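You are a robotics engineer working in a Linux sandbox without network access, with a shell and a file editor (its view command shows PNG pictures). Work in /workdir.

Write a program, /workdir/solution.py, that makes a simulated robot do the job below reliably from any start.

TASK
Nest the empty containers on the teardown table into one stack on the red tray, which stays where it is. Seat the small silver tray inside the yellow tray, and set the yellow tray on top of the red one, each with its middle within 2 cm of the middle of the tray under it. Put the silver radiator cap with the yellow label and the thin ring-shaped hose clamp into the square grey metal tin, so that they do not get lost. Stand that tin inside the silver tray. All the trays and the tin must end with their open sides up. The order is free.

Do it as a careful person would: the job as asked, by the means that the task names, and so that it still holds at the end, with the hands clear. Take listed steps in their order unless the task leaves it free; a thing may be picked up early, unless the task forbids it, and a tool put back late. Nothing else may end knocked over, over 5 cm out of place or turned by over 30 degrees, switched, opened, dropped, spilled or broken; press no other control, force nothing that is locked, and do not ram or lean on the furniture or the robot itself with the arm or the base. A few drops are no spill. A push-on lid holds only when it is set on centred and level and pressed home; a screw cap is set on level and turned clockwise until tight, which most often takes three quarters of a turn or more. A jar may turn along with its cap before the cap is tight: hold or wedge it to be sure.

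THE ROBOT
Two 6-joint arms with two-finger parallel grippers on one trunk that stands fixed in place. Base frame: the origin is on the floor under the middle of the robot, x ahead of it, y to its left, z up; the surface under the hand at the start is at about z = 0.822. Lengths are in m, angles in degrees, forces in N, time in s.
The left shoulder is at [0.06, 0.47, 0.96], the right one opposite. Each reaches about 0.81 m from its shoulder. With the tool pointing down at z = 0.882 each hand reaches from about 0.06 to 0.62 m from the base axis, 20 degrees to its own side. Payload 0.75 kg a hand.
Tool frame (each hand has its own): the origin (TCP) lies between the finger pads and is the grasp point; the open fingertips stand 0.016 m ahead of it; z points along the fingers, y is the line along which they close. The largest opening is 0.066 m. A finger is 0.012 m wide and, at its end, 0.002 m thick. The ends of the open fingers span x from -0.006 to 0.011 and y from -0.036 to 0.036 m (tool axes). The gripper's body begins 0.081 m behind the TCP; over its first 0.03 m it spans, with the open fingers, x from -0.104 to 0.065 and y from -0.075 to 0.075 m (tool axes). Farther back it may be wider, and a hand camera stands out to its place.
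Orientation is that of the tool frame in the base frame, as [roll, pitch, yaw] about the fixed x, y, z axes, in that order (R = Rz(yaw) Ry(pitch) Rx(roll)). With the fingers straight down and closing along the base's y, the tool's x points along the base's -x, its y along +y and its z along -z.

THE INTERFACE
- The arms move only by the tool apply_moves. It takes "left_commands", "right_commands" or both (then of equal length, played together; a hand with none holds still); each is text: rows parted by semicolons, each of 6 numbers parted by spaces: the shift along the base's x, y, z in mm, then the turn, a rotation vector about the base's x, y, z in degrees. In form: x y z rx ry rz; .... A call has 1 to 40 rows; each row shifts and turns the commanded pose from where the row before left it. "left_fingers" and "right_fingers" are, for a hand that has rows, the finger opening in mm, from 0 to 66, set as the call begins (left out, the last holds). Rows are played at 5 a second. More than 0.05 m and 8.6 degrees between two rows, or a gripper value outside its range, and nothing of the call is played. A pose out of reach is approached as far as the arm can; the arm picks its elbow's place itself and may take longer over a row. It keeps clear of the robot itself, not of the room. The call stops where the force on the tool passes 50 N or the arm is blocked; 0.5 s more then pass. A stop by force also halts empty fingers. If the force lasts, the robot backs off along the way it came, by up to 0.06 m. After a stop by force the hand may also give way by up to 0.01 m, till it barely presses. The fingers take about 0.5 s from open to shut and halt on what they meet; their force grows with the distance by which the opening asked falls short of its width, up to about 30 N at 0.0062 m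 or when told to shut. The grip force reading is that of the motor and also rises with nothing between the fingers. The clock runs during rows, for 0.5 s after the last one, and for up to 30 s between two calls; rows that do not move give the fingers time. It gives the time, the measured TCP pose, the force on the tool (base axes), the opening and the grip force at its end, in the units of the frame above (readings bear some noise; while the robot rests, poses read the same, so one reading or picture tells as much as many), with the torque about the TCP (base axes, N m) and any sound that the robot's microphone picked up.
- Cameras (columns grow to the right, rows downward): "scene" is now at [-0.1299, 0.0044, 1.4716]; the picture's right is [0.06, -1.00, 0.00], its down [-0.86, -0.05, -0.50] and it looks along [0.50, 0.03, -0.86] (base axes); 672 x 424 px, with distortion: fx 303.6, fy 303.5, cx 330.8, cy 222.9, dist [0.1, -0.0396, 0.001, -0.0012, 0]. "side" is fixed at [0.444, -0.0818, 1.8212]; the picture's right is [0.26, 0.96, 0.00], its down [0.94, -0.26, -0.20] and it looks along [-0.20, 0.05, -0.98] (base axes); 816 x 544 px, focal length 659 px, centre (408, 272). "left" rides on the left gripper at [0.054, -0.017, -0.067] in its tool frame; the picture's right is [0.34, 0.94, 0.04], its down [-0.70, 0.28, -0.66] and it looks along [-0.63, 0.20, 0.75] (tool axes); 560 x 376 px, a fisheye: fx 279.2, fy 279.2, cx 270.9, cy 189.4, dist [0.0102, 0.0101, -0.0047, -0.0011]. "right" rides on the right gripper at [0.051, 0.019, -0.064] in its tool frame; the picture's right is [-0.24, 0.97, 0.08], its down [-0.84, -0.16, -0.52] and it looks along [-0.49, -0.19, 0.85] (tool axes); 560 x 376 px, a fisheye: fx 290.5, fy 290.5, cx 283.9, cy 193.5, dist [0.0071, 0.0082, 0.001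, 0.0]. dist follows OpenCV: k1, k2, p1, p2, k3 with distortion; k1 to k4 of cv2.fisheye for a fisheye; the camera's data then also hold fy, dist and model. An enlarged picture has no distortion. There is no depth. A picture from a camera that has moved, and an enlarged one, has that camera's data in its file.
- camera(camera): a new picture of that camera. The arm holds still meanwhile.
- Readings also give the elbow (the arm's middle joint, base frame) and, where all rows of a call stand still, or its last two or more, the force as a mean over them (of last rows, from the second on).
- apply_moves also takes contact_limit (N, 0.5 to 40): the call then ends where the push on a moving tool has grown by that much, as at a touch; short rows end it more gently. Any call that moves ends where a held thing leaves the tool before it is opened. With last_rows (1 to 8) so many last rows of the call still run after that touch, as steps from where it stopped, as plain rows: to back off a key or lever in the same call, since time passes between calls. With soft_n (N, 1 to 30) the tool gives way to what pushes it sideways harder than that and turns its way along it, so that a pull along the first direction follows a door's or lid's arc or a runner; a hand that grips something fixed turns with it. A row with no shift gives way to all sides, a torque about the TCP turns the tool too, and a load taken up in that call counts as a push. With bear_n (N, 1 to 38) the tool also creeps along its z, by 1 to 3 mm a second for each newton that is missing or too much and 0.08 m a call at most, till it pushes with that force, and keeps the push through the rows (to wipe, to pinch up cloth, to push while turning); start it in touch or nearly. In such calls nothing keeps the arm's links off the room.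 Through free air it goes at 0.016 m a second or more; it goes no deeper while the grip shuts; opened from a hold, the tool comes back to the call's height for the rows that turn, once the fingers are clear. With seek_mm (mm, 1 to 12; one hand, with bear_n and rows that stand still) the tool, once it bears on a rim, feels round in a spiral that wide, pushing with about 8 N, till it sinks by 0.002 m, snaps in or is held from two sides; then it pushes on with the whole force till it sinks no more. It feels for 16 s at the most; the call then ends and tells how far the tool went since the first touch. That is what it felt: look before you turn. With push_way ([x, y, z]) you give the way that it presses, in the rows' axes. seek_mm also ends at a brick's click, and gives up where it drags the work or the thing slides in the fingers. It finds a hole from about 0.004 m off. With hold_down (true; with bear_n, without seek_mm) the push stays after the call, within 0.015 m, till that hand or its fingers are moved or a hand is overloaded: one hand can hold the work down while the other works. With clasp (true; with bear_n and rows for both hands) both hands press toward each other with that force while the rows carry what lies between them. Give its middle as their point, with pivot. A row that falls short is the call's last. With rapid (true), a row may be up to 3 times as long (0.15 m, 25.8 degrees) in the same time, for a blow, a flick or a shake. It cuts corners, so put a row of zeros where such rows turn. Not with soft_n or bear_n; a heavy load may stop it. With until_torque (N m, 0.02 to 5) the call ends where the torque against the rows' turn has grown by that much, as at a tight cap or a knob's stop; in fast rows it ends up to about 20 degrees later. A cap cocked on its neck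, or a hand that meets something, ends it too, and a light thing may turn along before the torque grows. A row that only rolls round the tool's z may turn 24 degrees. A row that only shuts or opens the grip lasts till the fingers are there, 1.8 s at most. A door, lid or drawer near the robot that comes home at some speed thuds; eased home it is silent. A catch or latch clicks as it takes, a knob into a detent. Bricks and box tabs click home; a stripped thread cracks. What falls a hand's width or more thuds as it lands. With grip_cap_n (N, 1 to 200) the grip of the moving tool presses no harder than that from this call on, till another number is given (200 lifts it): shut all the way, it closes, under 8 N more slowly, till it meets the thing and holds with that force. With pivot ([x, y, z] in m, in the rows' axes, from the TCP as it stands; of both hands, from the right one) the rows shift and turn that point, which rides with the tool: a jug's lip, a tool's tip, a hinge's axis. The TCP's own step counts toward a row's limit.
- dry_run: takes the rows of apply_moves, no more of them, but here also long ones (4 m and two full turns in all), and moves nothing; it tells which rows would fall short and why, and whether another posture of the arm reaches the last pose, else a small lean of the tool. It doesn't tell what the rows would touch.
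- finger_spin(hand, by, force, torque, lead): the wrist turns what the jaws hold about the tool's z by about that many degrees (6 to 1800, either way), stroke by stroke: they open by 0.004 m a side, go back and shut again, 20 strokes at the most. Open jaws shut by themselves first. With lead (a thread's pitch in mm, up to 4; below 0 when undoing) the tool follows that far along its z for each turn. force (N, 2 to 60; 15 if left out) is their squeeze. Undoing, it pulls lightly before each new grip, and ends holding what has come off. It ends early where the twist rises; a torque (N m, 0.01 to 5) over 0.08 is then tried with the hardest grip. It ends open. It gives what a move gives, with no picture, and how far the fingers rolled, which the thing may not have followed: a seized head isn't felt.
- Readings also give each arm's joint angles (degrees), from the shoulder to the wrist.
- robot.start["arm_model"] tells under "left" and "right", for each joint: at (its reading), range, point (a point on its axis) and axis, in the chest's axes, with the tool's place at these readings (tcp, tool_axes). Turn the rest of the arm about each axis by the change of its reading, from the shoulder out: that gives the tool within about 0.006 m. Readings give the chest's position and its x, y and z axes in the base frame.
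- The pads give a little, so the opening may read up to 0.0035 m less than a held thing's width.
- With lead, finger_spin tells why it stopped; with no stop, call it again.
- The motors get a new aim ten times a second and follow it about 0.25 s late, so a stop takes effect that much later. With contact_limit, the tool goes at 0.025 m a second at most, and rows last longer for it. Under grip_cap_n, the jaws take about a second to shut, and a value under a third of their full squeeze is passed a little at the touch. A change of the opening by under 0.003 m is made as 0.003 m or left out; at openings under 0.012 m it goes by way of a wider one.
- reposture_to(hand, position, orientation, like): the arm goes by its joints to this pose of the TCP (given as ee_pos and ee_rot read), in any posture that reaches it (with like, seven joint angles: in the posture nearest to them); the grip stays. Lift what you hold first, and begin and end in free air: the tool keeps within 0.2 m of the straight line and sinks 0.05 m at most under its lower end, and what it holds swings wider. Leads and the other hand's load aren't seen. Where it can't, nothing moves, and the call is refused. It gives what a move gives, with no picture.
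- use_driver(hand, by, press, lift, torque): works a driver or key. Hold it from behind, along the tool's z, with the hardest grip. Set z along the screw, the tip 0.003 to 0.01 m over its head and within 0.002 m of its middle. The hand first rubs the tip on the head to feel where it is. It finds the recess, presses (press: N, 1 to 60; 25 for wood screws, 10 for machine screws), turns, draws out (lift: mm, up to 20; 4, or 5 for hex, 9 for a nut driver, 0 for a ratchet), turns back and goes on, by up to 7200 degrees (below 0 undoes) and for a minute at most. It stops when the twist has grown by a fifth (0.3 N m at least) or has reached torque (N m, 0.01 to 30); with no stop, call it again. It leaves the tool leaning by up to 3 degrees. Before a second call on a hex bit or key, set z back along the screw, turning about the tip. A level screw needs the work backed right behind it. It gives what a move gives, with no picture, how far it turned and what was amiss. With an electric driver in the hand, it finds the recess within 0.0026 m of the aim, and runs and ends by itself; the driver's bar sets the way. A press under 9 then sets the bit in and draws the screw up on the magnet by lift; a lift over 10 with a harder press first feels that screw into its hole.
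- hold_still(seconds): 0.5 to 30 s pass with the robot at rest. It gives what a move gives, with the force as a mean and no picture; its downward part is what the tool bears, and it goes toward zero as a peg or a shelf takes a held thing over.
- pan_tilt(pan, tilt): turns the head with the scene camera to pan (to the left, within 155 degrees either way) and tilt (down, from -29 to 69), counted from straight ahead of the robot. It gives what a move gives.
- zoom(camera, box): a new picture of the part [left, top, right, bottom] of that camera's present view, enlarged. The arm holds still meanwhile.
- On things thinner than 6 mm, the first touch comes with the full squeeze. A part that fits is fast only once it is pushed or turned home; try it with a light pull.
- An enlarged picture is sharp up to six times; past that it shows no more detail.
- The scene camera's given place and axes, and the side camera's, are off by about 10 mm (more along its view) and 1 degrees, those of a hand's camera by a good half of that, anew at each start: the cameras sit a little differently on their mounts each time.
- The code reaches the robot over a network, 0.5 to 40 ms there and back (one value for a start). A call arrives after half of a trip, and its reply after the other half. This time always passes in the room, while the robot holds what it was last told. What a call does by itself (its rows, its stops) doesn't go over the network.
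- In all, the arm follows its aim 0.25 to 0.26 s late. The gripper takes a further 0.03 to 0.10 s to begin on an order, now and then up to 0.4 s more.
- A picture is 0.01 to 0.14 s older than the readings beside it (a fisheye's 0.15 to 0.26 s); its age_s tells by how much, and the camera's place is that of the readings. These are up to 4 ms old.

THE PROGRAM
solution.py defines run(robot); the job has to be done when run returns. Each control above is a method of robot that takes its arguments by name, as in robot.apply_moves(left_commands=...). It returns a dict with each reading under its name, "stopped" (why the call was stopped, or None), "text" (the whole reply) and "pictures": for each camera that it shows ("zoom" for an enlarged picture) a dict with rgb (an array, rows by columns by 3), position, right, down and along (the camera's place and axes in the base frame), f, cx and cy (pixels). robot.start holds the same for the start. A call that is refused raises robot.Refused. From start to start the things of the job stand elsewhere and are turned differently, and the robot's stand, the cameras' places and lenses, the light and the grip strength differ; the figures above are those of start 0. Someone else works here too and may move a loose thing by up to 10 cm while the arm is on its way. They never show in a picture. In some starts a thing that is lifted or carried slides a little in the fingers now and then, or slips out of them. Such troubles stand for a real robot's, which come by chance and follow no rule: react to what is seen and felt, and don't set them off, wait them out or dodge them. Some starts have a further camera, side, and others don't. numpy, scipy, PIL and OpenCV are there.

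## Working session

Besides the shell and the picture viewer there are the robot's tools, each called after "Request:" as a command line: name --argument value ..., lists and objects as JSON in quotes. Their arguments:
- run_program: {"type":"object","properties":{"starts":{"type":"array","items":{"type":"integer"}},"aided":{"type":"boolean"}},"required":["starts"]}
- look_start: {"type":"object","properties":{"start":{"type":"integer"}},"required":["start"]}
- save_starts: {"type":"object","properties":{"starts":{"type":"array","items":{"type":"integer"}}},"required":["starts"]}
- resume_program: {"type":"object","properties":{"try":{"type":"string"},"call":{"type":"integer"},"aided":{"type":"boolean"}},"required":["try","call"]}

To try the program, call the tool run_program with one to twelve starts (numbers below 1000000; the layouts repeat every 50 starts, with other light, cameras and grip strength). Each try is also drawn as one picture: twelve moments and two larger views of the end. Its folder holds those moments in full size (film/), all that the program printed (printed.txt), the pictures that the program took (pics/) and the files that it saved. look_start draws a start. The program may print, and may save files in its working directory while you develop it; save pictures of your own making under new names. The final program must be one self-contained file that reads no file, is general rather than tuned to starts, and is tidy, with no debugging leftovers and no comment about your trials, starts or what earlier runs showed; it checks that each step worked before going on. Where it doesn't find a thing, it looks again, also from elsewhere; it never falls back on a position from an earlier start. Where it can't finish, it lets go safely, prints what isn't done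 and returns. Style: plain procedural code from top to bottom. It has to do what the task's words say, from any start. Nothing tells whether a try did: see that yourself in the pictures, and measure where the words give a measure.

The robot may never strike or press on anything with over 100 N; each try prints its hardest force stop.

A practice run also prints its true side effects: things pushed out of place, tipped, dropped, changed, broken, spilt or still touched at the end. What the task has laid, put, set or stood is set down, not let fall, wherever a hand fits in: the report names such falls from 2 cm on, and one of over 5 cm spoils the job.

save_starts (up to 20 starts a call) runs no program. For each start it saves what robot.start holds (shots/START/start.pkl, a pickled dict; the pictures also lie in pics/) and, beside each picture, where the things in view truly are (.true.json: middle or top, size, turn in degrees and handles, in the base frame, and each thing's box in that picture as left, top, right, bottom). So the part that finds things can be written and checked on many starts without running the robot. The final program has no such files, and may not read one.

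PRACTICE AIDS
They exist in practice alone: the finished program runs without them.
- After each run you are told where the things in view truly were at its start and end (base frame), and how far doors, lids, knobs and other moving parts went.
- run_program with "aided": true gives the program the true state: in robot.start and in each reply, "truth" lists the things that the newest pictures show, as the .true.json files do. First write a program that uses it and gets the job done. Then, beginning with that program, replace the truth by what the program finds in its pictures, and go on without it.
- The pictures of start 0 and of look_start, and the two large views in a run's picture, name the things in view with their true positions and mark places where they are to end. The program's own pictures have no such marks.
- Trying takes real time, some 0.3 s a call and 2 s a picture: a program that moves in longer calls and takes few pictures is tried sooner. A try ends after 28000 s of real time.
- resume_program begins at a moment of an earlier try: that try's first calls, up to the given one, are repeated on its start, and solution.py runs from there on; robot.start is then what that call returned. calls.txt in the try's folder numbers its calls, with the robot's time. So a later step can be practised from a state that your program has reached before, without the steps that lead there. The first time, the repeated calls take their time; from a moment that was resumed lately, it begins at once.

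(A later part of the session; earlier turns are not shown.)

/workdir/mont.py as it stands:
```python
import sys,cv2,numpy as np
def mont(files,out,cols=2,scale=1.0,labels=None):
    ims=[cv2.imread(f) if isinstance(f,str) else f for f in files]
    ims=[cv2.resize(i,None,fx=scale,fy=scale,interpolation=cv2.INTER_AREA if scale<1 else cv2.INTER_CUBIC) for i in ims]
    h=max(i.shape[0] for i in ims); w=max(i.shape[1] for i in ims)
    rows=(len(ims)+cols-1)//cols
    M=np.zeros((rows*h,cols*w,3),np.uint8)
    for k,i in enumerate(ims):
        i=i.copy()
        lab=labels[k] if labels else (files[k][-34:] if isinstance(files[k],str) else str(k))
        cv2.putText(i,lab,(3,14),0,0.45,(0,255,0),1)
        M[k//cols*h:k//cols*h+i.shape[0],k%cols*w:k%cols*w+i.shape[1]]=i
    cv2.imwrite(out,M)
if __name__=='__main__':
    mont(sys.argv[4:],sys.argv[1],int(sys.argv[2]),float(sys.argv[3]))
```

View /workdir/v/a.png

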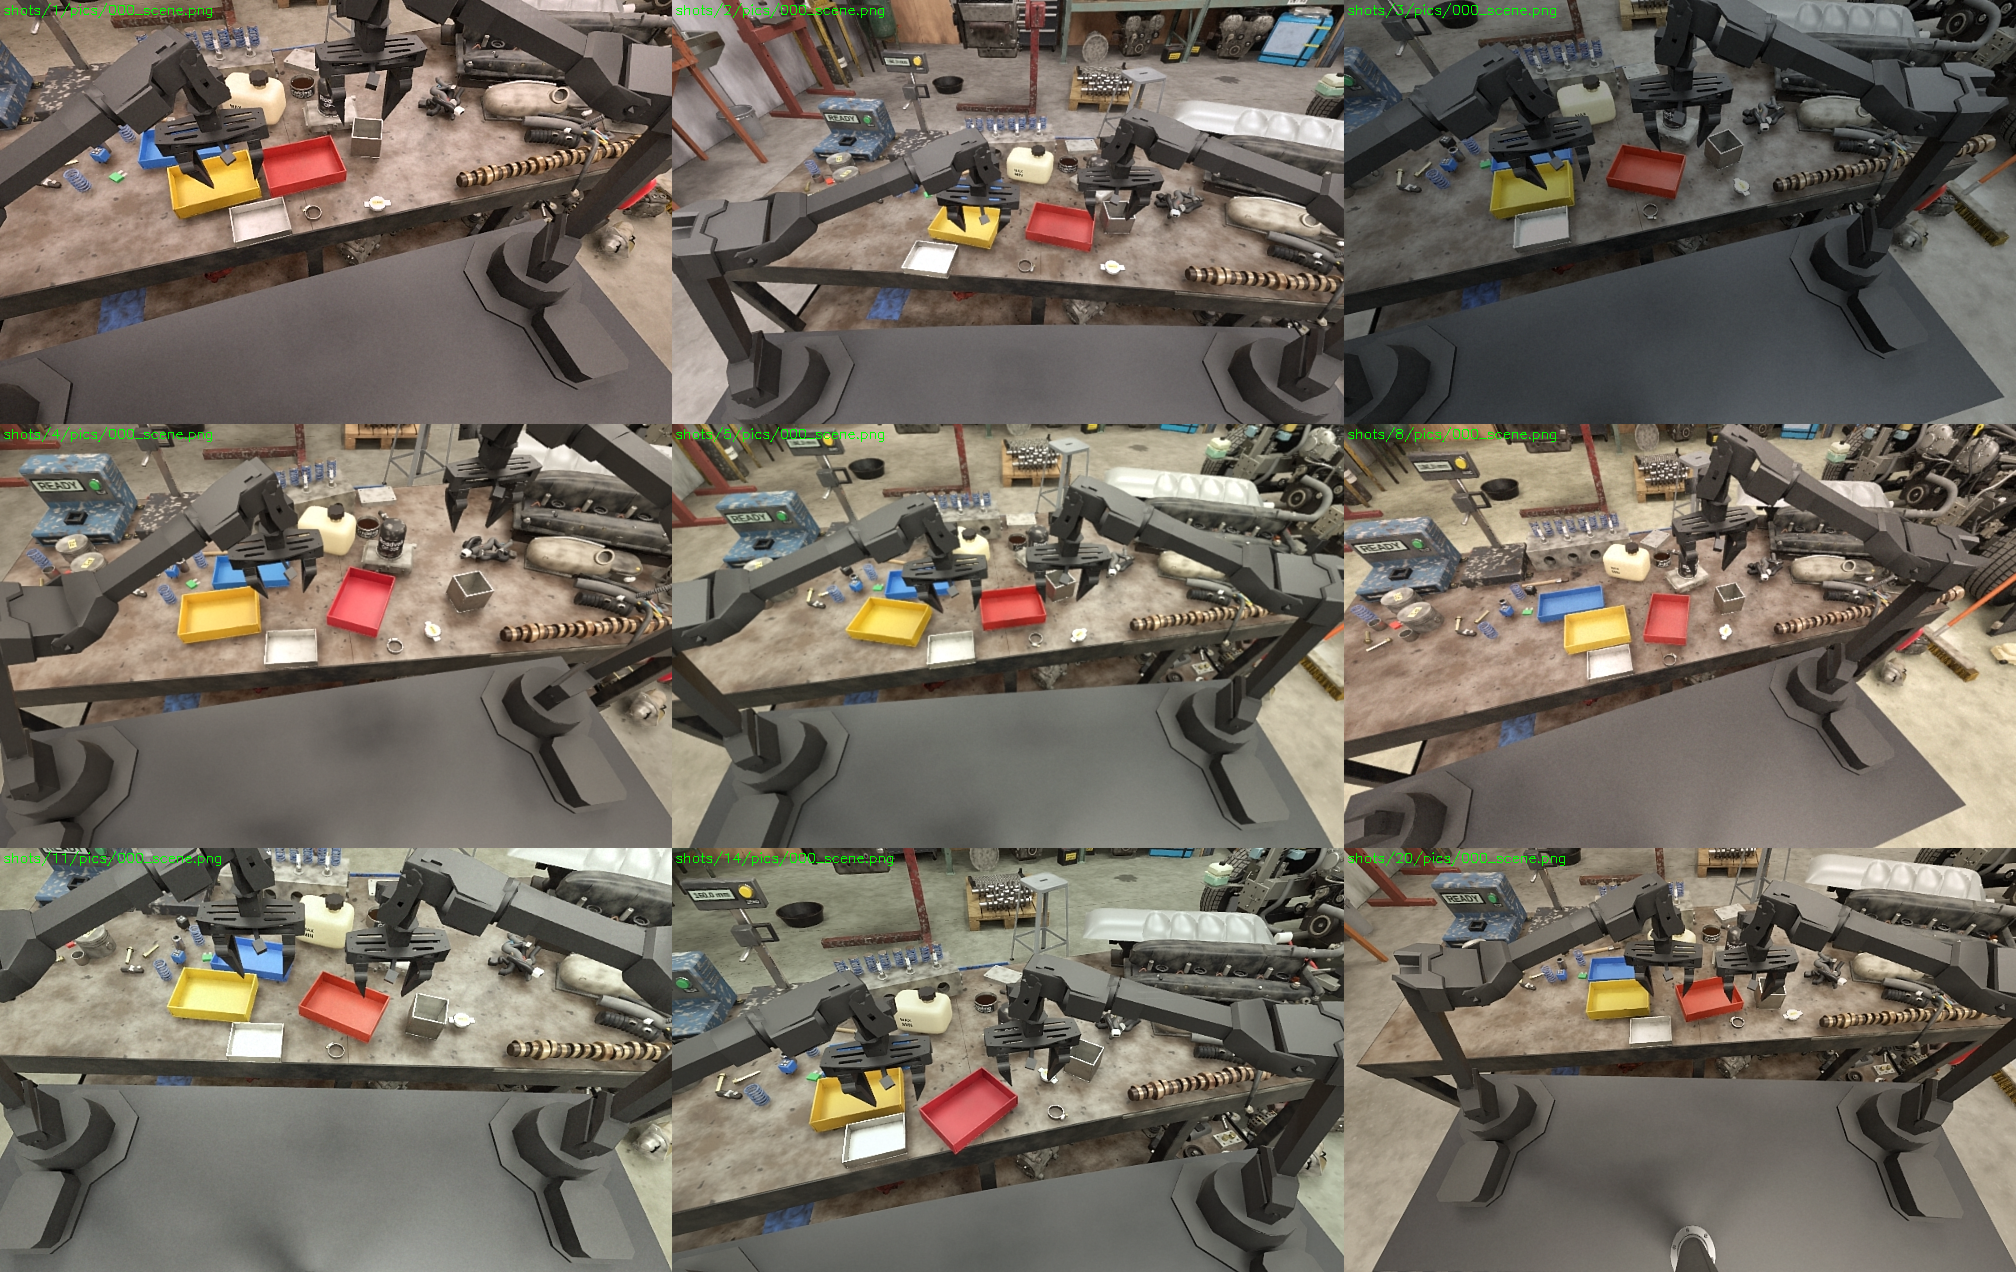

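View /workdir/v/b.png

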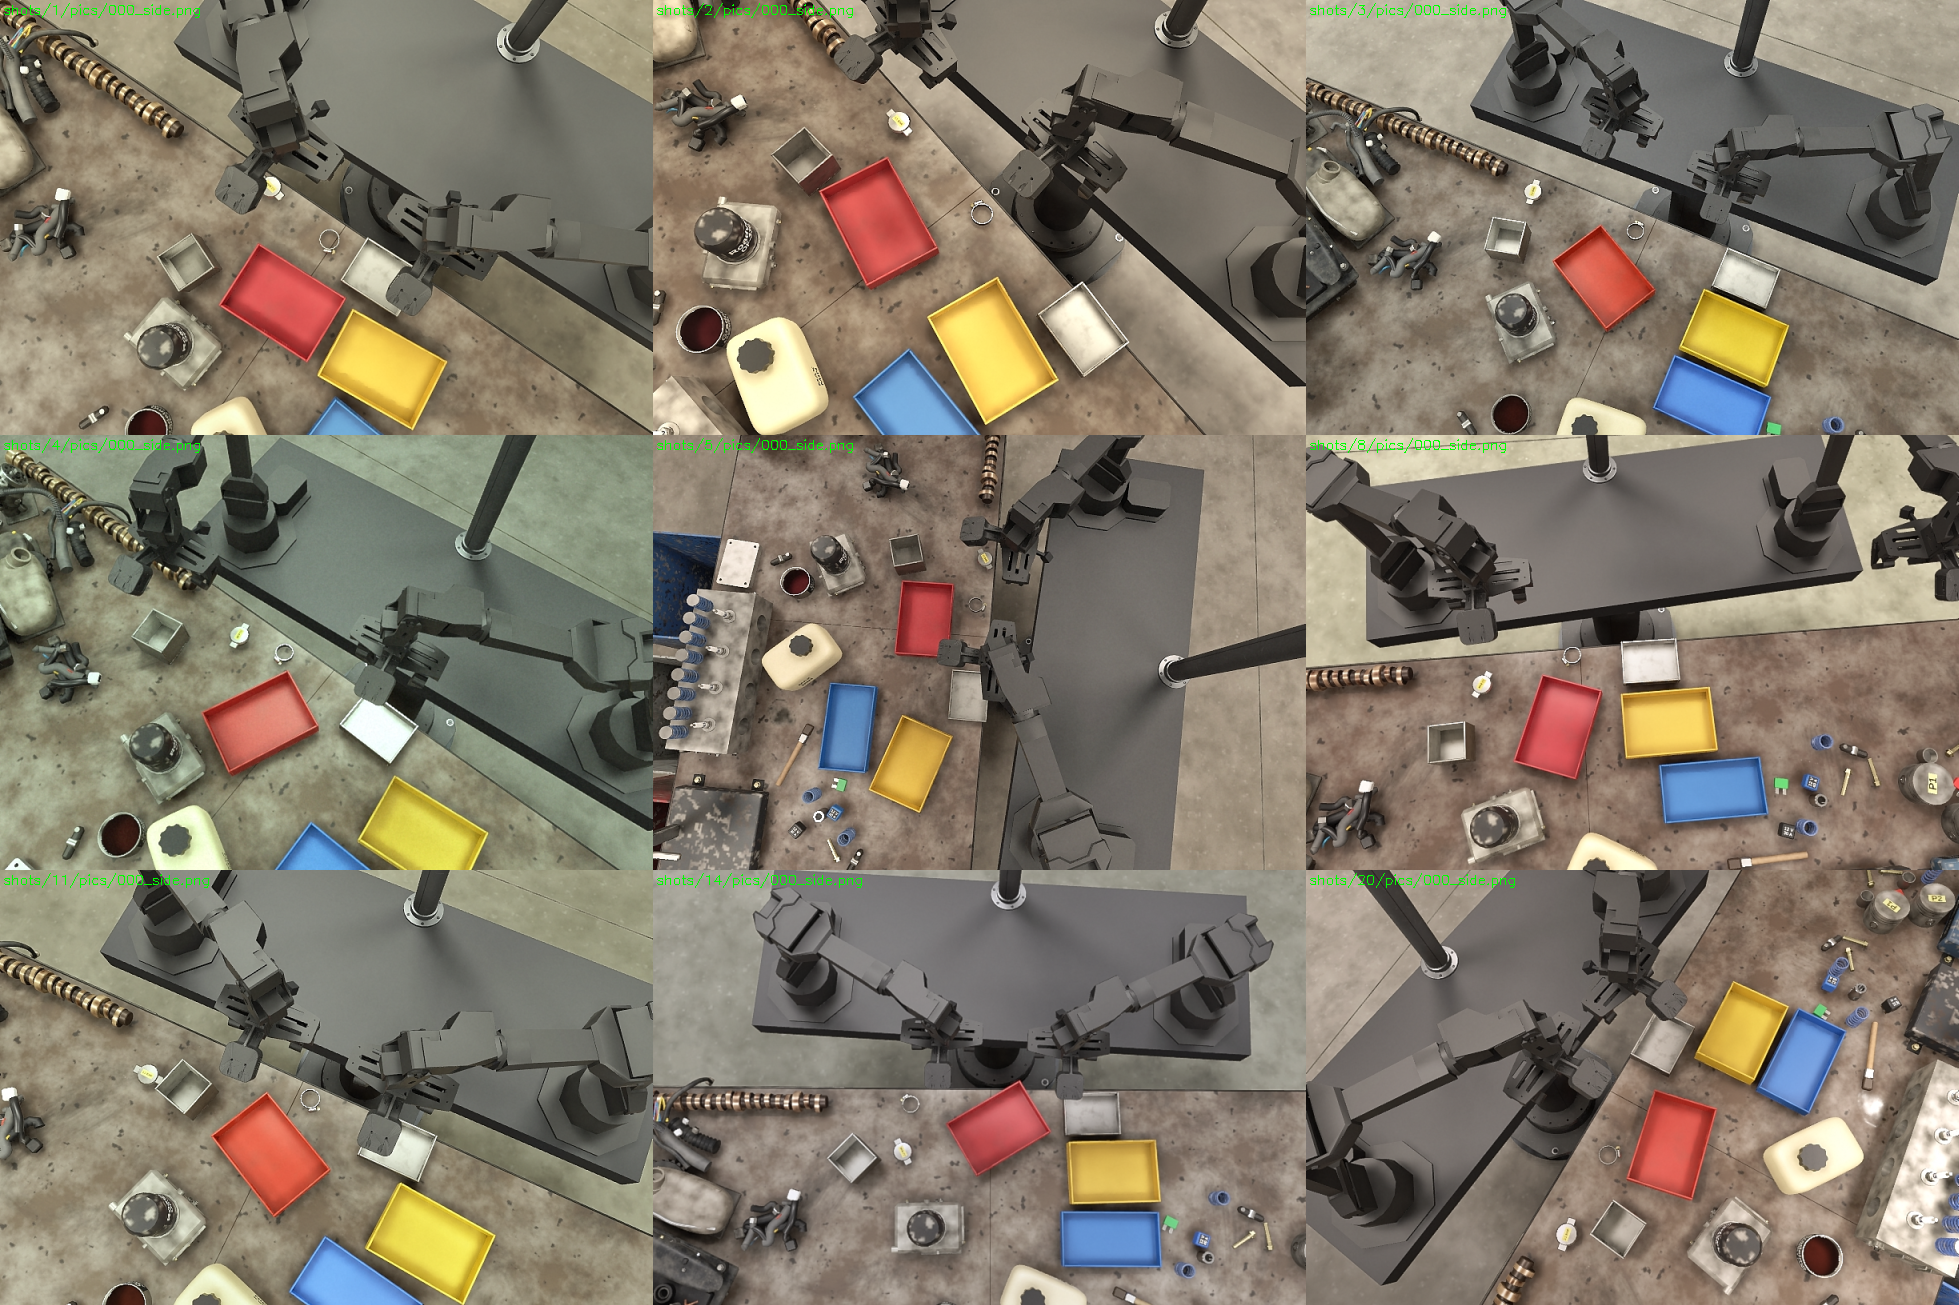

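View /workdir/v/c.png

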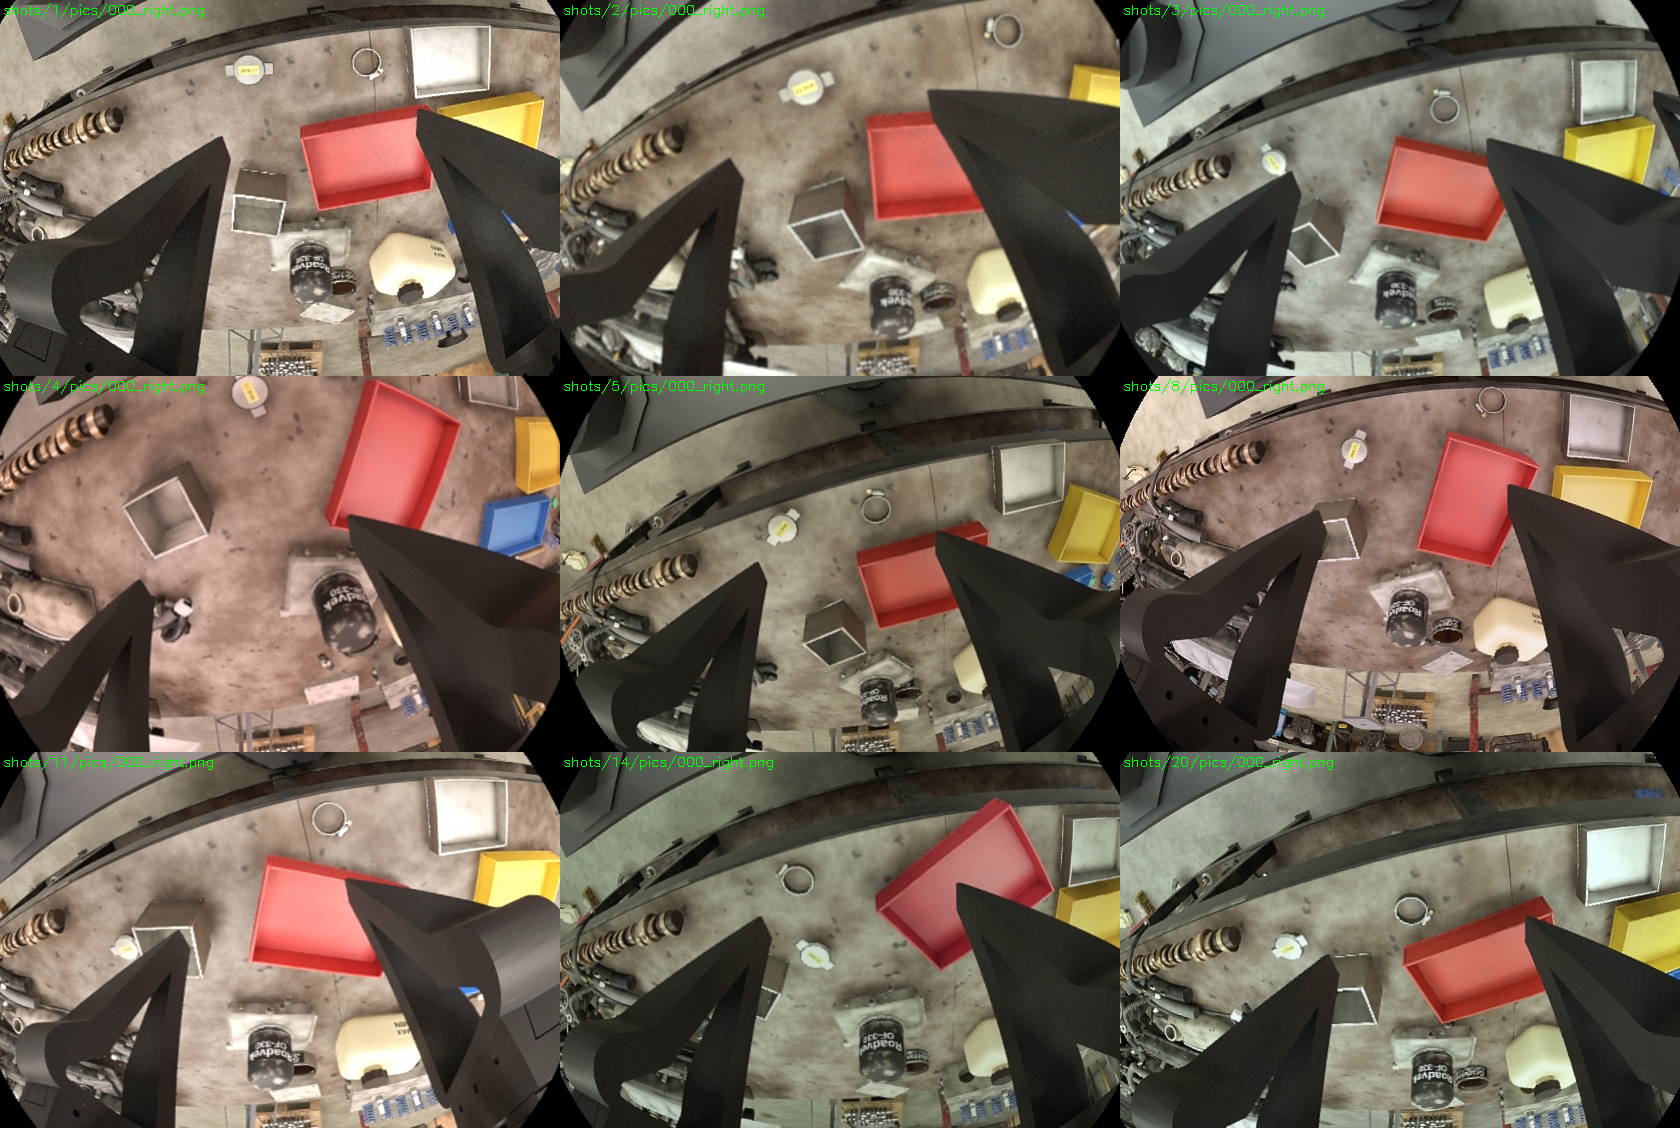

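```bash
cd /workdir && cat > geo.py <<'E'
import numpy as np, cv2, pickle, json, glob
from scipy.spatial.transform import Rotation as Rot
def camR(p): 
    R=np.array([p['right'],p['down'],p['along']],float).T
    u,_,v=np.linalg.svd(R); return u@v
def proj_c(p,X):
    X=np.atleast_2d(X); m=p.get('model'); fy=p.get('fy',p['f'])
    if m=='fisheye':
        r=np.hypot(X[:,0],X[:,1])+1e-12; t=np.arctan2(r,X[:,2]); k=p['dist']; t2=t*t
        td=t*(1+t2*(k[0]+t2*(k[1]+t2*(k[2]+t2*k[3])))); x=X[:,0]/r*td; y=X[:,1]/r*td
    else:
        x=X[:,0]/X[:,2]; y=X[:,1]/X[:,2]
        if m=='radial':
            k1,k2,p1,p2,k3=p['dist']; r2=x*x+y*y; s=1+r2*(k1+r2*(k2+r2*k3))
            x,y=x*s+2*p1*x*y+p2*(r2+2*x*x), y*s+p1*(r2+2*y*y)+2*p2*x*y
    return np.stack([p['f']*x+p['cx'],fy*y+p['cy']],1)
def proj(p,X): return proj_c(p,(np.atleast_2d(X)-np.array(p['position']))@camR(p))
def truth(s):
    T={}
    for f in glob.glob(f'shots/{s}/pics/*.true.json'):
        for t in json.load(open(f))['things']: T[t['name']]=t
    return T
def corners(t):
    a,b,c=np.array(t['size'])/2
    P=np.array([[x*a,y*b,z*c] for z in(-1,1) for x,y in((1,1),(-1,1),(-1,-1),(1,-1))])
    return Rot.from_euler('z',t['yaw'],degrees=True).apply(P)+t['centre']
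E
cat > solution.py <<'E'
import numpy as np, pickle, time
from scipy.spatial.transform import Rotation as Rot
def camR(p): return np.array([p['right'],p['down'],p['along']],float).T
def proj(p,X):
    X=(np.atleast_2d(X)-p['position'])@camR(p)
    x=X[:,0]/X[:,2]; y=X[:,1]/X[:,2]
    if p.get('model')=='radial':
        k1,k2,p1,p2,k3=p['dist']; r2=x*x+y*y; s=1+r2*(k1+r2*(k2+r2*k3)); x,y=x*s,y*s
    return np.stack([p['f']*x+p['cx'],p['f']*y+p['cy']],1)[0]
def run(robot):
    log=[]
    s=robot.start
    print(s['truth'])
    T={t['name']:t for t in s['truth']} if isinstance(s['truth'],list) else None
    cmd={h:[np.array(s[h+'_ee_pos']),Rot.from_euler('xyz',s[h+'_ee_rot'],degrees=True)] for h in('left','right')}
    def go(h,p,R,**k):
        d=np.array(p)-cmd[h][0]; w=(R*cmd[h][1].inv()).as_rotvec(degrees=True)
        n=int(max(np.linalg.norm(d)/0.03,np.linalg.norm(w)/7))+1
        row=' '.join('%.3f'%v for v in np.r_[d*1000/n,w/n])
        r=robot.apply_moves(**{h+'_commands':';'.join([row]*n)},**k)
        cmd[h]=[np.array(p),R]
        print('GO',h,p,R.as_euler('xyz',degrees=True).round(1),'->',r[h+'_ee_pos'],r[h+'_ee_rot'],r[h+'_force'],r['stopped'],list(r['pictures']),r['time'])
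        log.append(r); return r
    D=lambda y:Rot.from_euler('xyz',[180,0,180+y],degrees=True)
    r=go('left',[0.3,0.5,1.15],D(0)); print(r['text']); print(r.keys())
    r=go('right',[0.3,-0.55,1.15],D(0))
    r=robot.pan_tilt(pan=0,tilt=50); print(r['text'],list(r['pictures'])); log.append(r)
    r=robot.camera(camera='scene'); print(r['text']); log.append(r)
    sc=r['pictures']['scene']; sd=s['pictures']['side']
    if T is None: T={t['name']:t for t in s['truth']['things']}
    for n in ['bolt tray','sorting tray','screw tin','radiator cap','hose clamp']:
        for c,p in(('scene',sc),('side',sd)):
            u,v=proj(p,T[n]['centre']); w=p['rgb'].shape[1]/12; hh=p['rgb'].shape[0]/12
            if c=='side' and 'tray' in n: w*=2; hh*=2
            r=robot.zoom(camera=c,box=[int(u-w),int(v-hh),int(u+w),int(v+hh)]); log.append(r)
            z=r['pictures']['zoom']; print(n,c,[int(u-w),int(v-hh),int(u+w),int(v+hh)],{a:(b if a!='rgb' else b.shape) for a,b in z.items()})
    print(r['text'])
    # fingers
    for op in (66,0):
      for yaw in (0,90):
        R=Rot.from_euler('y',40,degrees=True)*D(yaw)
        r=go('right',[0.35,-0.05,1.0],R,right_fingers=op)
        u,v=proj(sc,np.array(r['right_ee_pos'])-R.apply([0,0,0.05]))
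        r=robot.zoom(camera='scene',box=[int(u-80),int(v-55),int(u+80),int(v+55)]); log.append(r)
    r=go('right',[0.35,-0.15,1.0],D(0),right_fingers=66)
    r=robot.zoom(camera='right',box=[140,60,420,260]); log.append(r)
    z=r['pictures']['zoom']; print({a:(b if a!='rgb' else b.shape) for a,b in z.items()})
    r=robot.camera(camera='right'); log.append(r)
    z=r['pictures']['right']; print({a:(b if a!='rgb' else b.shape) for a,b in z.items()})
    pickle.dump(log,open('log.pkl','wb'))
E
```

```text
(no output)
```

Request:
run_program --starts '[0]' --aided true

```text
start 0: the program ran to its end; ended at 25 s after 25 calls; force stops 0; side effects: none; picture: runs/003_start0/film.png
truly, at the start (base frame, m): bolt tray middle [0.349, 0.233, 0.836], turned -84.0 degrees; sorting tray middle [0.493, 0.188, 0.842], turned -87.0 degrees; parts tray middle [0.473, -0.041, 0.842], turned -87.0 degrees; radiator cap middle [0.352, -0.197, 0.835], turned -141.0 degrees; screw tin middle [0.384, -0.293, 0.857], turned -70.0 degrees; hose clamp middle [0.341, 0.006, 0.828], turned 126.0 degrees
truly, at the end (base frame, m): bolt tray middle [0.349, 0.233, 0.836], turned -84.0 degrees; sorting tray middle [0.493, 0.188, 0.842], turned -87.0 degrees; parts tray middle [0.473, -0.041, 0.842], turned -87.0 degrees; radiator cap middle [0.352, -0.197, 0.835], turned -141.0 degrees; screw tin middle [0.384, -0.293, 0.857], turned -70.0 degrees; hose clamp middle [0.341, 0.006, 0.828], turned 126.0 degrees; fitted oil filter middle [0.709, -0.164, 0.912], turned -62.0 degrees; oil filter housing middle [0.709, -0.164, 0.845], turned -62.0 degrees; valve spring middle [0.549, 0.469, 0.848], turned -137.0 degrees; rocker arm middle [0.554, 0.569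, 0.832], turned -100.0 degrees; relay middle [0.603, 0.493, 0.84], turned 146.0 degrees
e [350, 210, 462, 281] {'position': array([-0.1163, -0.    ,  1.486 ]), 'right': array([-2.e-04, -1.e+00,  0.e+00]), 'down': array([-7.651e-01,  1.000e-04, -6.439e-01]), 'along': array([ 6.439e-01, -1.000e-04, -7.651e-01]), 'f': 1811.7, 'cx': -106.7, 'cy': 76.9, 'age_s': 0.025, 'rgb': (422, 672, 3)}
radiator cap side [248, 322, 384, 413] {'position': array([ 0.444 , -0.0818,  1.8212]), 'right': array([0.2648, 0.9643, 0.    ]), 'down': array([ 0.9443, -0.2593, -0.2026]), 'along': array([-0.1953,  0.0536, -0.9793]), 'f': 3940.3, 'cx': 958.0, 'cy': -298.9, 'age_s': 0.069, 'rgb': (544, 816, 3)}
hose clamp scene [272, 215, 384, 286] {'position': array([-0.1163, -0.    ,  1.486 ]), 'right': array([-2.e-04, -1.e+00,  0.e+00]), 'down': array([-7.651e-01,  1.000e-04, -6.439e-01]), 'along': array([ 6.439e-01, -1.000e-04, -7.651e-01]), 'f': 1813.8, 'cx': 352.2, 'cy': 47.3, 'age_s': 0.015, 'rgb': (422, 672, 3)}
hose clamp side [377, 280, 513, 370] {'position': array([ 0.444 , -0.0818,  1.8212]), 'right': array([0.2648, 0.9643, 0.    ]), 'down': array([ 0.9443, -0.2593, -0.2026]), 'along': array([-0.1953,  0.0536, -0.9793]), 'f': 3954.8, 'cx': 186.0, 'cy': -46.0, 'age_s': 0.082, 'rgb': (544, 816, 3)}
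6.00 times; it has an f, cx and cy of its own
GO right [0.35, -0.05, 1.0] [180. -40. 180.] -> [0.3493, -0.0759, 1.0067] [178.3, -36.2, 179.1] [-31.8, -26.2, -16.7] None [] 12.4
GO right [0.35, -0.05, 1.0] [140.   0. -90.] -> [0.3461, -0.0748, 1.0068] [139.3, 2.4, -93.4] [-28.6, -20.5, -12.8] None [] 15.6
GO right [0.35, -0.05, 1.0] [180. -40. 180.] -> [0.3483, -0.0756, 1.0031] [178.4, -36.9, 179.3] [-23.8, -17.7, -14.2] None [] 18.8
GO right [0.35, -0.05, 1.0] [140.   0. -90.] -> [0.3466, -0.0742, 1.0066] [139.6, 2.5, -93.4] [-25.9, -17.1, -12.4] None [] 21.9
GO right [0.35, -0.15, 1.0] [180.   0. 180.] -> [0.3457, -0.1791, 0.9984] [-179.4, 1.0, -179.7] [13.9, 13.0, 2.3] None [] 25.3
{'position': array([ 0.2939, -0.1586,  1.0615]), 'right': array([ 0.2374,  0.9674, -0.0889]), 'down': array([ 0.826 , -0.1528,  0.5426]), 'along': array([ 0.5113, -0.2022, -0.8352]), 'f': 495.5, 'cx': 289.1, 'cy': 351.1, 'age_s': 0.209, 'rgb': (560, 560, 3)}
{'position': array([ 0.2939, -0.1587,  1.0614]), 'right': array([ 0.2378,  0.9673, -0.0893]), 'down': array([ 0.8256, -0.1528,  0.5431]), 'along': array([ 0.5117, -0.2028, -0.8349]), 'f': 290.5, 'cx': 283.9, 'cy': 193.5, 'fy': 290.5, 'dist': array([0.0071, 0.0082, 0.001 , 0.    ]), 'model': 'fisheye', 'age_s': 0.193, 'rgb': (376, 560, 3)}
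```

```bash
cd /workdir/runs/003_start0 && ls . pics film && head -c 5000 printed.txt | cut -c1-700; cat calls.txt | cut -c1-200 | head -8
```

```text
.:
calls.txt
film
film.png
log.pkl
pics
printed.txt
solution.py

film:
00_0s.png
01_0s.png
02_7s.png
03_7s.png
04_8s.png
05_8s.png
06_16s.png
07_16s.png
08_22s.png
09_22s.png
10_25s.png
11_25s.png

pics:
000_left.json
000_left.png
000_right.json
000_right.png
000_scene.json
000_scene.png
000_side.json
000_side.png
005_scene.json
005_scene.png
006_zoom.json
006_zoom.png
007_zoom.json
007_zoom.png
008_zoom.json
008_zoom.png
009_zoom.json
009_zoom.png
010_zoom.json
010_zoom.png
011_zoom.json
011_zoom.png
012_zoom.json
012_zoom.png
013_zoom.json
013_zoom.png
014_zoom.json
014_zoom.png
015_zoom.json
015_zoom.png
017_zoom.json
017_zoom.png
020_zoom.json
020_zoom.png
022_zoom.json
022_zoom.png
025_zoom.json
025_zoom.png
027_zoom.json
027_zoom.png
028_right.json
028_right.png
[{'name': 'bolt tray', 'centre': [0.349, 0.233, 0.836], 'size': [0.13, 0.1, 0.028], 'yaw': -84.0, 'tilt': 0, 'foot_top_z': [0.822, 0.85]}, {'name': 'sorting tray', 'centre': [0.493, 0.188, 0.842], 'size': [0.2, 0.14, 0.04], 'yaw': -87.0, 'tilt': 0, 'foot_top_z': [0.822, 0.862]}, {'name': 'parts tray', 'centre': [0.473, -0.041, 0.842], 'size': [0.2, 0.14, 0.04], 'yaw': -87.0, 'tilt': 0, 'foot_top_z': [0.822, 0.862]}, {'name': 'radiator cap', 'centre': [0.352, -0.197, 0.835], 'size': [0.066, 0.045, 0.026], 'yaw': -141.0, 'tilt': 0, 'foot_top_z': [0.822, 0.847]}, {'name': 'screw tin', 'centre': [0.384, -0.293, 0.857], 'size': [0.08, 0.08, 0.07], 'yaw': -70.0, 'tilt': 0, 'foot_top_z': [0.822, 0.
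GO left [0.3, 0.5, 1.15] [180.   0. 180.] -> [0.2996, 0.4987, 1.1535] [-179.0, -0.4, 179.8] [-4.9, -1.4, -10.2] None [] 3.6
time: 3.6
left_ee_pos: [0.2996, 0.4987, 1.1535]
left_ee_rot: [-179.0, -0.4, 179.8]
left_force: [-4.9, -1.4, -10.2]
left_ft_torque: [0.14, -0.42, 0.08]
left_opening: 0.0659
left_grip_force: 0.1
left_joint angles: [-7.6, -19.3, 0.0, 91.8, 0.9, 108.0, -7.5]
left_elbow: [0.0169, 0.4641, 1.263]
right_ee_pos: [0.3039, -0.1828, 1.1155]
right_ee_rot: [-179.5, -0.3, -180.0]
right_force: [-0.5, -1.7, -2.1]
right_ft_torque: [0.18, -0.01, 0.0]
right_opening: 0.0659
right_grip_force: 0.0
right_joint angles: [49.7, 5.0, 0.0, 73.2, 0.0, 102.4, 49.6]
right_elbow: [0.115, -0.4048, 1.2542]
left joints allow a turn about the tool's z of: [160.0, -180.0]
chest position: [-0.0001, 0.0001, 0.9599]
chest axes: [[1.0, 0.0, 0.0], [0.0, 1.0, 0.0], [0.0, 0.0, 1.0]]
head pan, tilt: [3.2, 59.9]
dict_keys(['stopped', 'text', 'time', 'left_ee_pos', 'left_ee_rot', 'left_force', 'left_ft_torque', 'left_opening', 'left_grip_force', 'left_joint angles', 'left_elbow', 'right_ee_pos', 'right_ee_rot', 'right_force', 'right_ft_torque', 'right_opening', 'right_grip_force', 'right_joint angles', 'right_elbow', "left joints allow a turn about the tool's z of", 'chest position', 'chest axes', 'head pan, tilt', 'truth', 'pictures'])
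GO right [0.3, -0.55, 1.15] [180.   0. 180.] -> [0.2988, -0.5502, 1.1542] [179.4, 0.2, -179.8] [-9.1, 4.1, -12.3] None [] 6.7
time: 7.8
left_ee_pos: [0.2995, 0.4999, 1.154]
left_ee_rot: [-179.0, -0.4, 180.0]
left_force: [-5.0, -1.8, -11.1]
left_ft_torque: [0.17, -0.45, 0.1]
left_opening: 0.0659
left_grip_force: 0.0
left_joint angles: [-7.9, -19.3, 0.0, 91.6, 1.0, 108.2, -7.7]
left_elbow: [0.0178, 0.464, 1.263]
right_ee_pos: [0.2987, -0.5517, 1.1539]
right_ee_rot: [179.0, 0.1, 180.0]
right_force: [-8.4, 5.0, -11.4]
right_ft_torque: [-0.22, -0.43, -0.08]
right_opening: 0.0659
right_grip_force: 0.1
right_joint angles: [-19.7, -17.5, 0.0, 90.1, 1.1, 107.7, -19.5]
right_elbow: [0.0289, -0.4591, 1.2641]
chest position: [-0.0001, 0.0001, 0.9599]
chest axes: [[1.0, 0.0, 0.0], [0.0, 1.0, 0.0], [0.0, 0.0, 1.0]]
head pan, tilt: [0.0, 49.9] []
taken
bolt tray scene [185, 211, 297, 282] {'position': array([-0.1163, -0.    ,  1.486 ]), 'right': array([-2.e-04, -1.e+00,  0.e+00]), 'down': array([-7.651e-01,  1.000e-04, -6.439e-01]), 'along': array([ 6.439e-01, -1.000e-04, -7.651e-01]), 'f': 1815.8, 'cx': 862.9, 'cy': 70.8, 'age_s': 0.03, 'rgb': (422, 672, 3)}
bolt tray side [455, 199, 727, 381] {'position': array([ 0.444 , -0.0818,  1.8212]), 'right': array([0.2648, 0.9643, 0.    ]), 'down': array([ 0.9443, -0.2593, -0.2026]), 'along': array([-0.1953,  0.0536, -0.9793]), 'f': 1970.2, 'cx': -139.0, 'cy': 218.2, 'age_s': 0.065, 'rgb': (544, 816, 3)}
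sorting tray scene [209, 169, 321, 240] {'position': array([-0.1163, -0.    ,  1.486 ]), 'right': array([-2.e-04, -1.e+00,  0.e+00]), 'down': array([-7.651e-01,  1.000e-04, -6.439e-01]), 'along': array([ 6.439e-01, -1.000e-04, -7.651e-01]), 'f': 1809.6, 'cx': 722.0, 'cy': 320.5, 'age_s': 0.031, 'rgb': (422, 672, 3)}
sorting tray side [458, 300, 730, 482] {'position': array([ 0.444 , -0.0818,  1.8212]), 'right': array([0.2648, 0.9643, 0.    ]), 'down': array([ 0.9443, -0.2593, -0.2026]), 'along': array([-0.1953,  0.0536, -0.9793]), 'f': 1970.2, 'cx': -148.0, 'cy': -83.7, 'age_s': 0.098, 'rgb': (544, 816, 3)}
screw tin scene [386, 196, 498, 266] {'position': array([-0.1163, -0.    ,  1.486 ]), 'right': array([-2.e-04, -1.e+00,  0.e+00]), 'down': array([-7.651e-01,  1.000e-04, -6.439e-01]), 'along': array([ 6.439e-01, -1.000e-04, -7.651e-01]), 'f': 1839.3, 'cx': -325.2, 'cy': 162.3, 'age_s': 0.044, 'rgb': (422, 672, 3)}
screw tin side [186, 361, 322, 452] {'position': array([ 0.444 , -0.0818,  1.8212]), 'right': array([0.2648, 0.9643, 0.    ]), 'down': array([ 0.9443, -0.2593, -0.2026]), 'along': array([-0.1953,  0.0536, -0.9793]), 'f': 3940.3, 'cx': 1328.6, 'cy': -532.0, 'age_s': 0.112, 'rgb': (544, 816, 3)}
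radiator cap scene [350, 210, 462, 281] {'position': array([-0.1163, -0.    ,  1.486 ]), 'right': array([-2.e-04, -1.e+00,  0.e+00]), 
1 3.6 s apply_moves
2 6.7 s apply_moves
3 7.8 s pan_tilt
4 7.9 s camera
5 7.9 s zoom
6 8.0 s zoom
7 8.0 s zoom
8 8.1 s zoom
```

View /workdir/runs/003_start0/film.png

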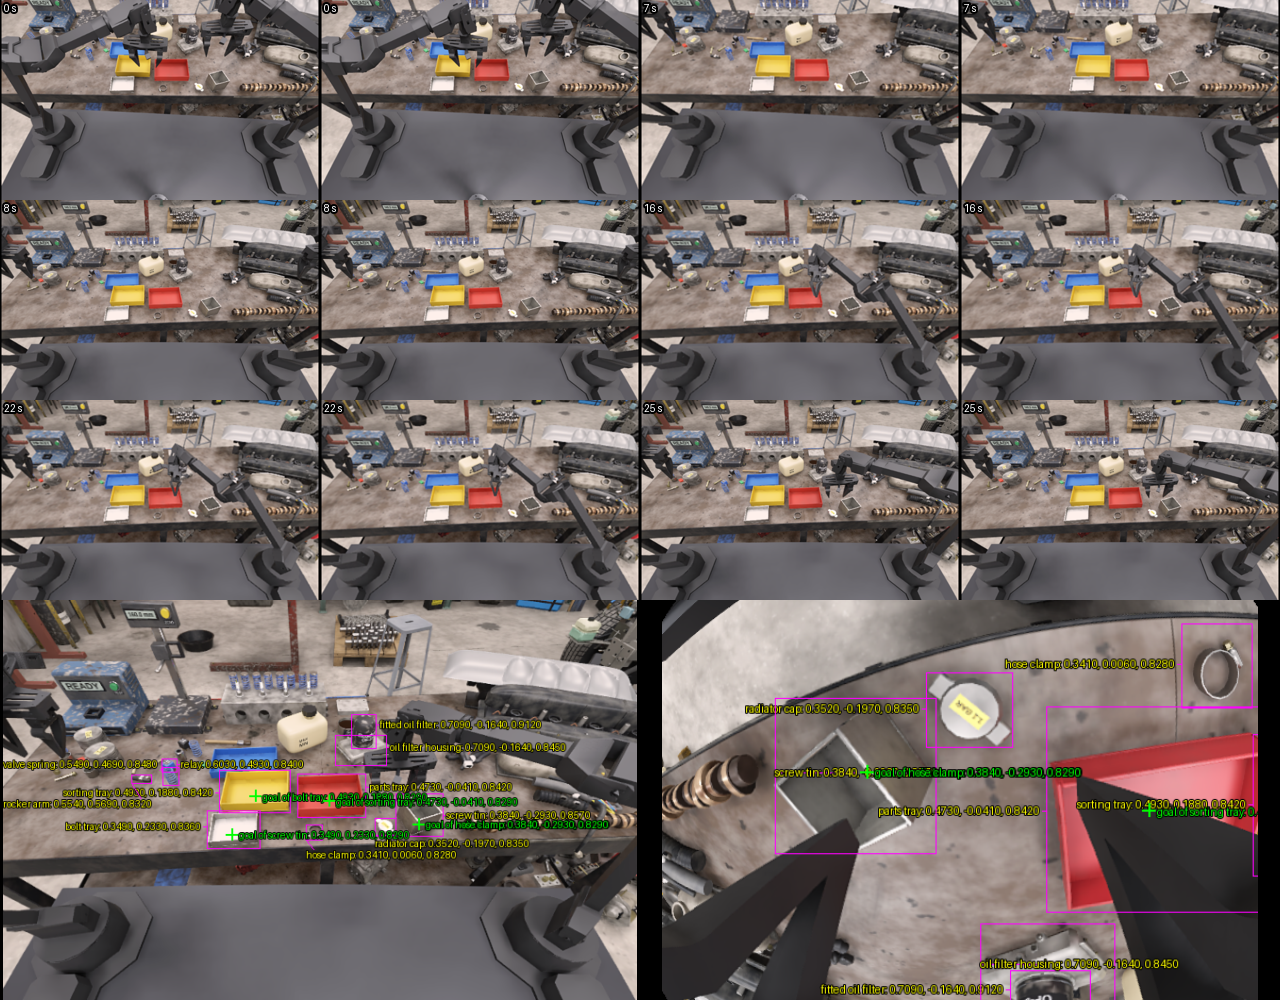

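```bash
cd /workdir && P=runs/003_start0/pics; python3 mont.py v/a.png 3 1 $P/00{5_scene,6_zoom,8_zoom}.png $P/01{0,2,4}_zoom.png; python3 mont.py v/b.png 2 1 $P/0{07,11,13,15}_zoom.png; python3 mont.py v/c.png 3 1 $P/0{17,20,22,25,27}_zoom.png $P/028_right.png; python3 -c "
import pickle
for r in pickle.load(open('runs/003_start0/log.pkl','rb'))[14:]:
    if 'right_joint angles' in r: print(r['right_joint angles'], r['text'].split('head pan')[1], r['text'][:60].replace('\n','|'))
    else: print(r.keys())
"
```

```text
[43.5, 49.7, 0.0, 29.0, 31.4, 123.5, 57.4] , tilt: [0.0, 49.9] time: 12.4|left_ee_pos: [0.2995, 0.5, 1.154]|left_ee_rot: [-
dict_keys(['stopped', 'text', '3.88 times; it has an f, cx and cy of its own', 'truth', 'pictures'])
[42.5, 50.0, 0.0, 30.1, 36.1, 123.6, -31.0] , tilt: [0.0, 49.9] time: 15.6|left_ee_pos: [0.2995, 0.5, 1.154]|left_ee_rot: [-
dict_keys(['stopped', 'text', '3.87 times; it has an f, cx and cy of its own', 'truth', 'pictures'])
[43.5, 50.0, 0.0, 29.3, 31.8, 123.5, 57.2] , tilt: [0.0, 49.9] time: 18.8|left_ee_pos: [0.2995, 0.5, 1.154]|left_ee_rot: [-
dict_keys(['stopped', 'text', '3.87 times; it has an f, cx and cy of its own', 'truth', 'pictures'])
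[42.6, 50.2, 0.0, 29.7, 35.9, 123.6, -31.0] , tilt: [0.0, 49.9] time: 21.9|left_ee_pos: [0.2995, 0.5, 1.154]|left_ee_rot: [-
dict_keys(['stopped', 'text', '3.88 times; it has an f, cx and cy of its own', 'truth', 'pictures'])
[46.1, 10.0, 0.0, 89.0, -1.1, 80.8, 45.9] , tilt: [0.0, 49.9] time: 25.3|left_ee_pos: [0.2995, 0.5, 1.154]|left_ee_rot: [-
dict_keys(['stopped', 'text', '1.71 times; it has an f, cx and cy of its own', 'truth', 'pictures'])
dict_keys(['stopped', 'text', 'taken', 'truth', 'pictures'])
```

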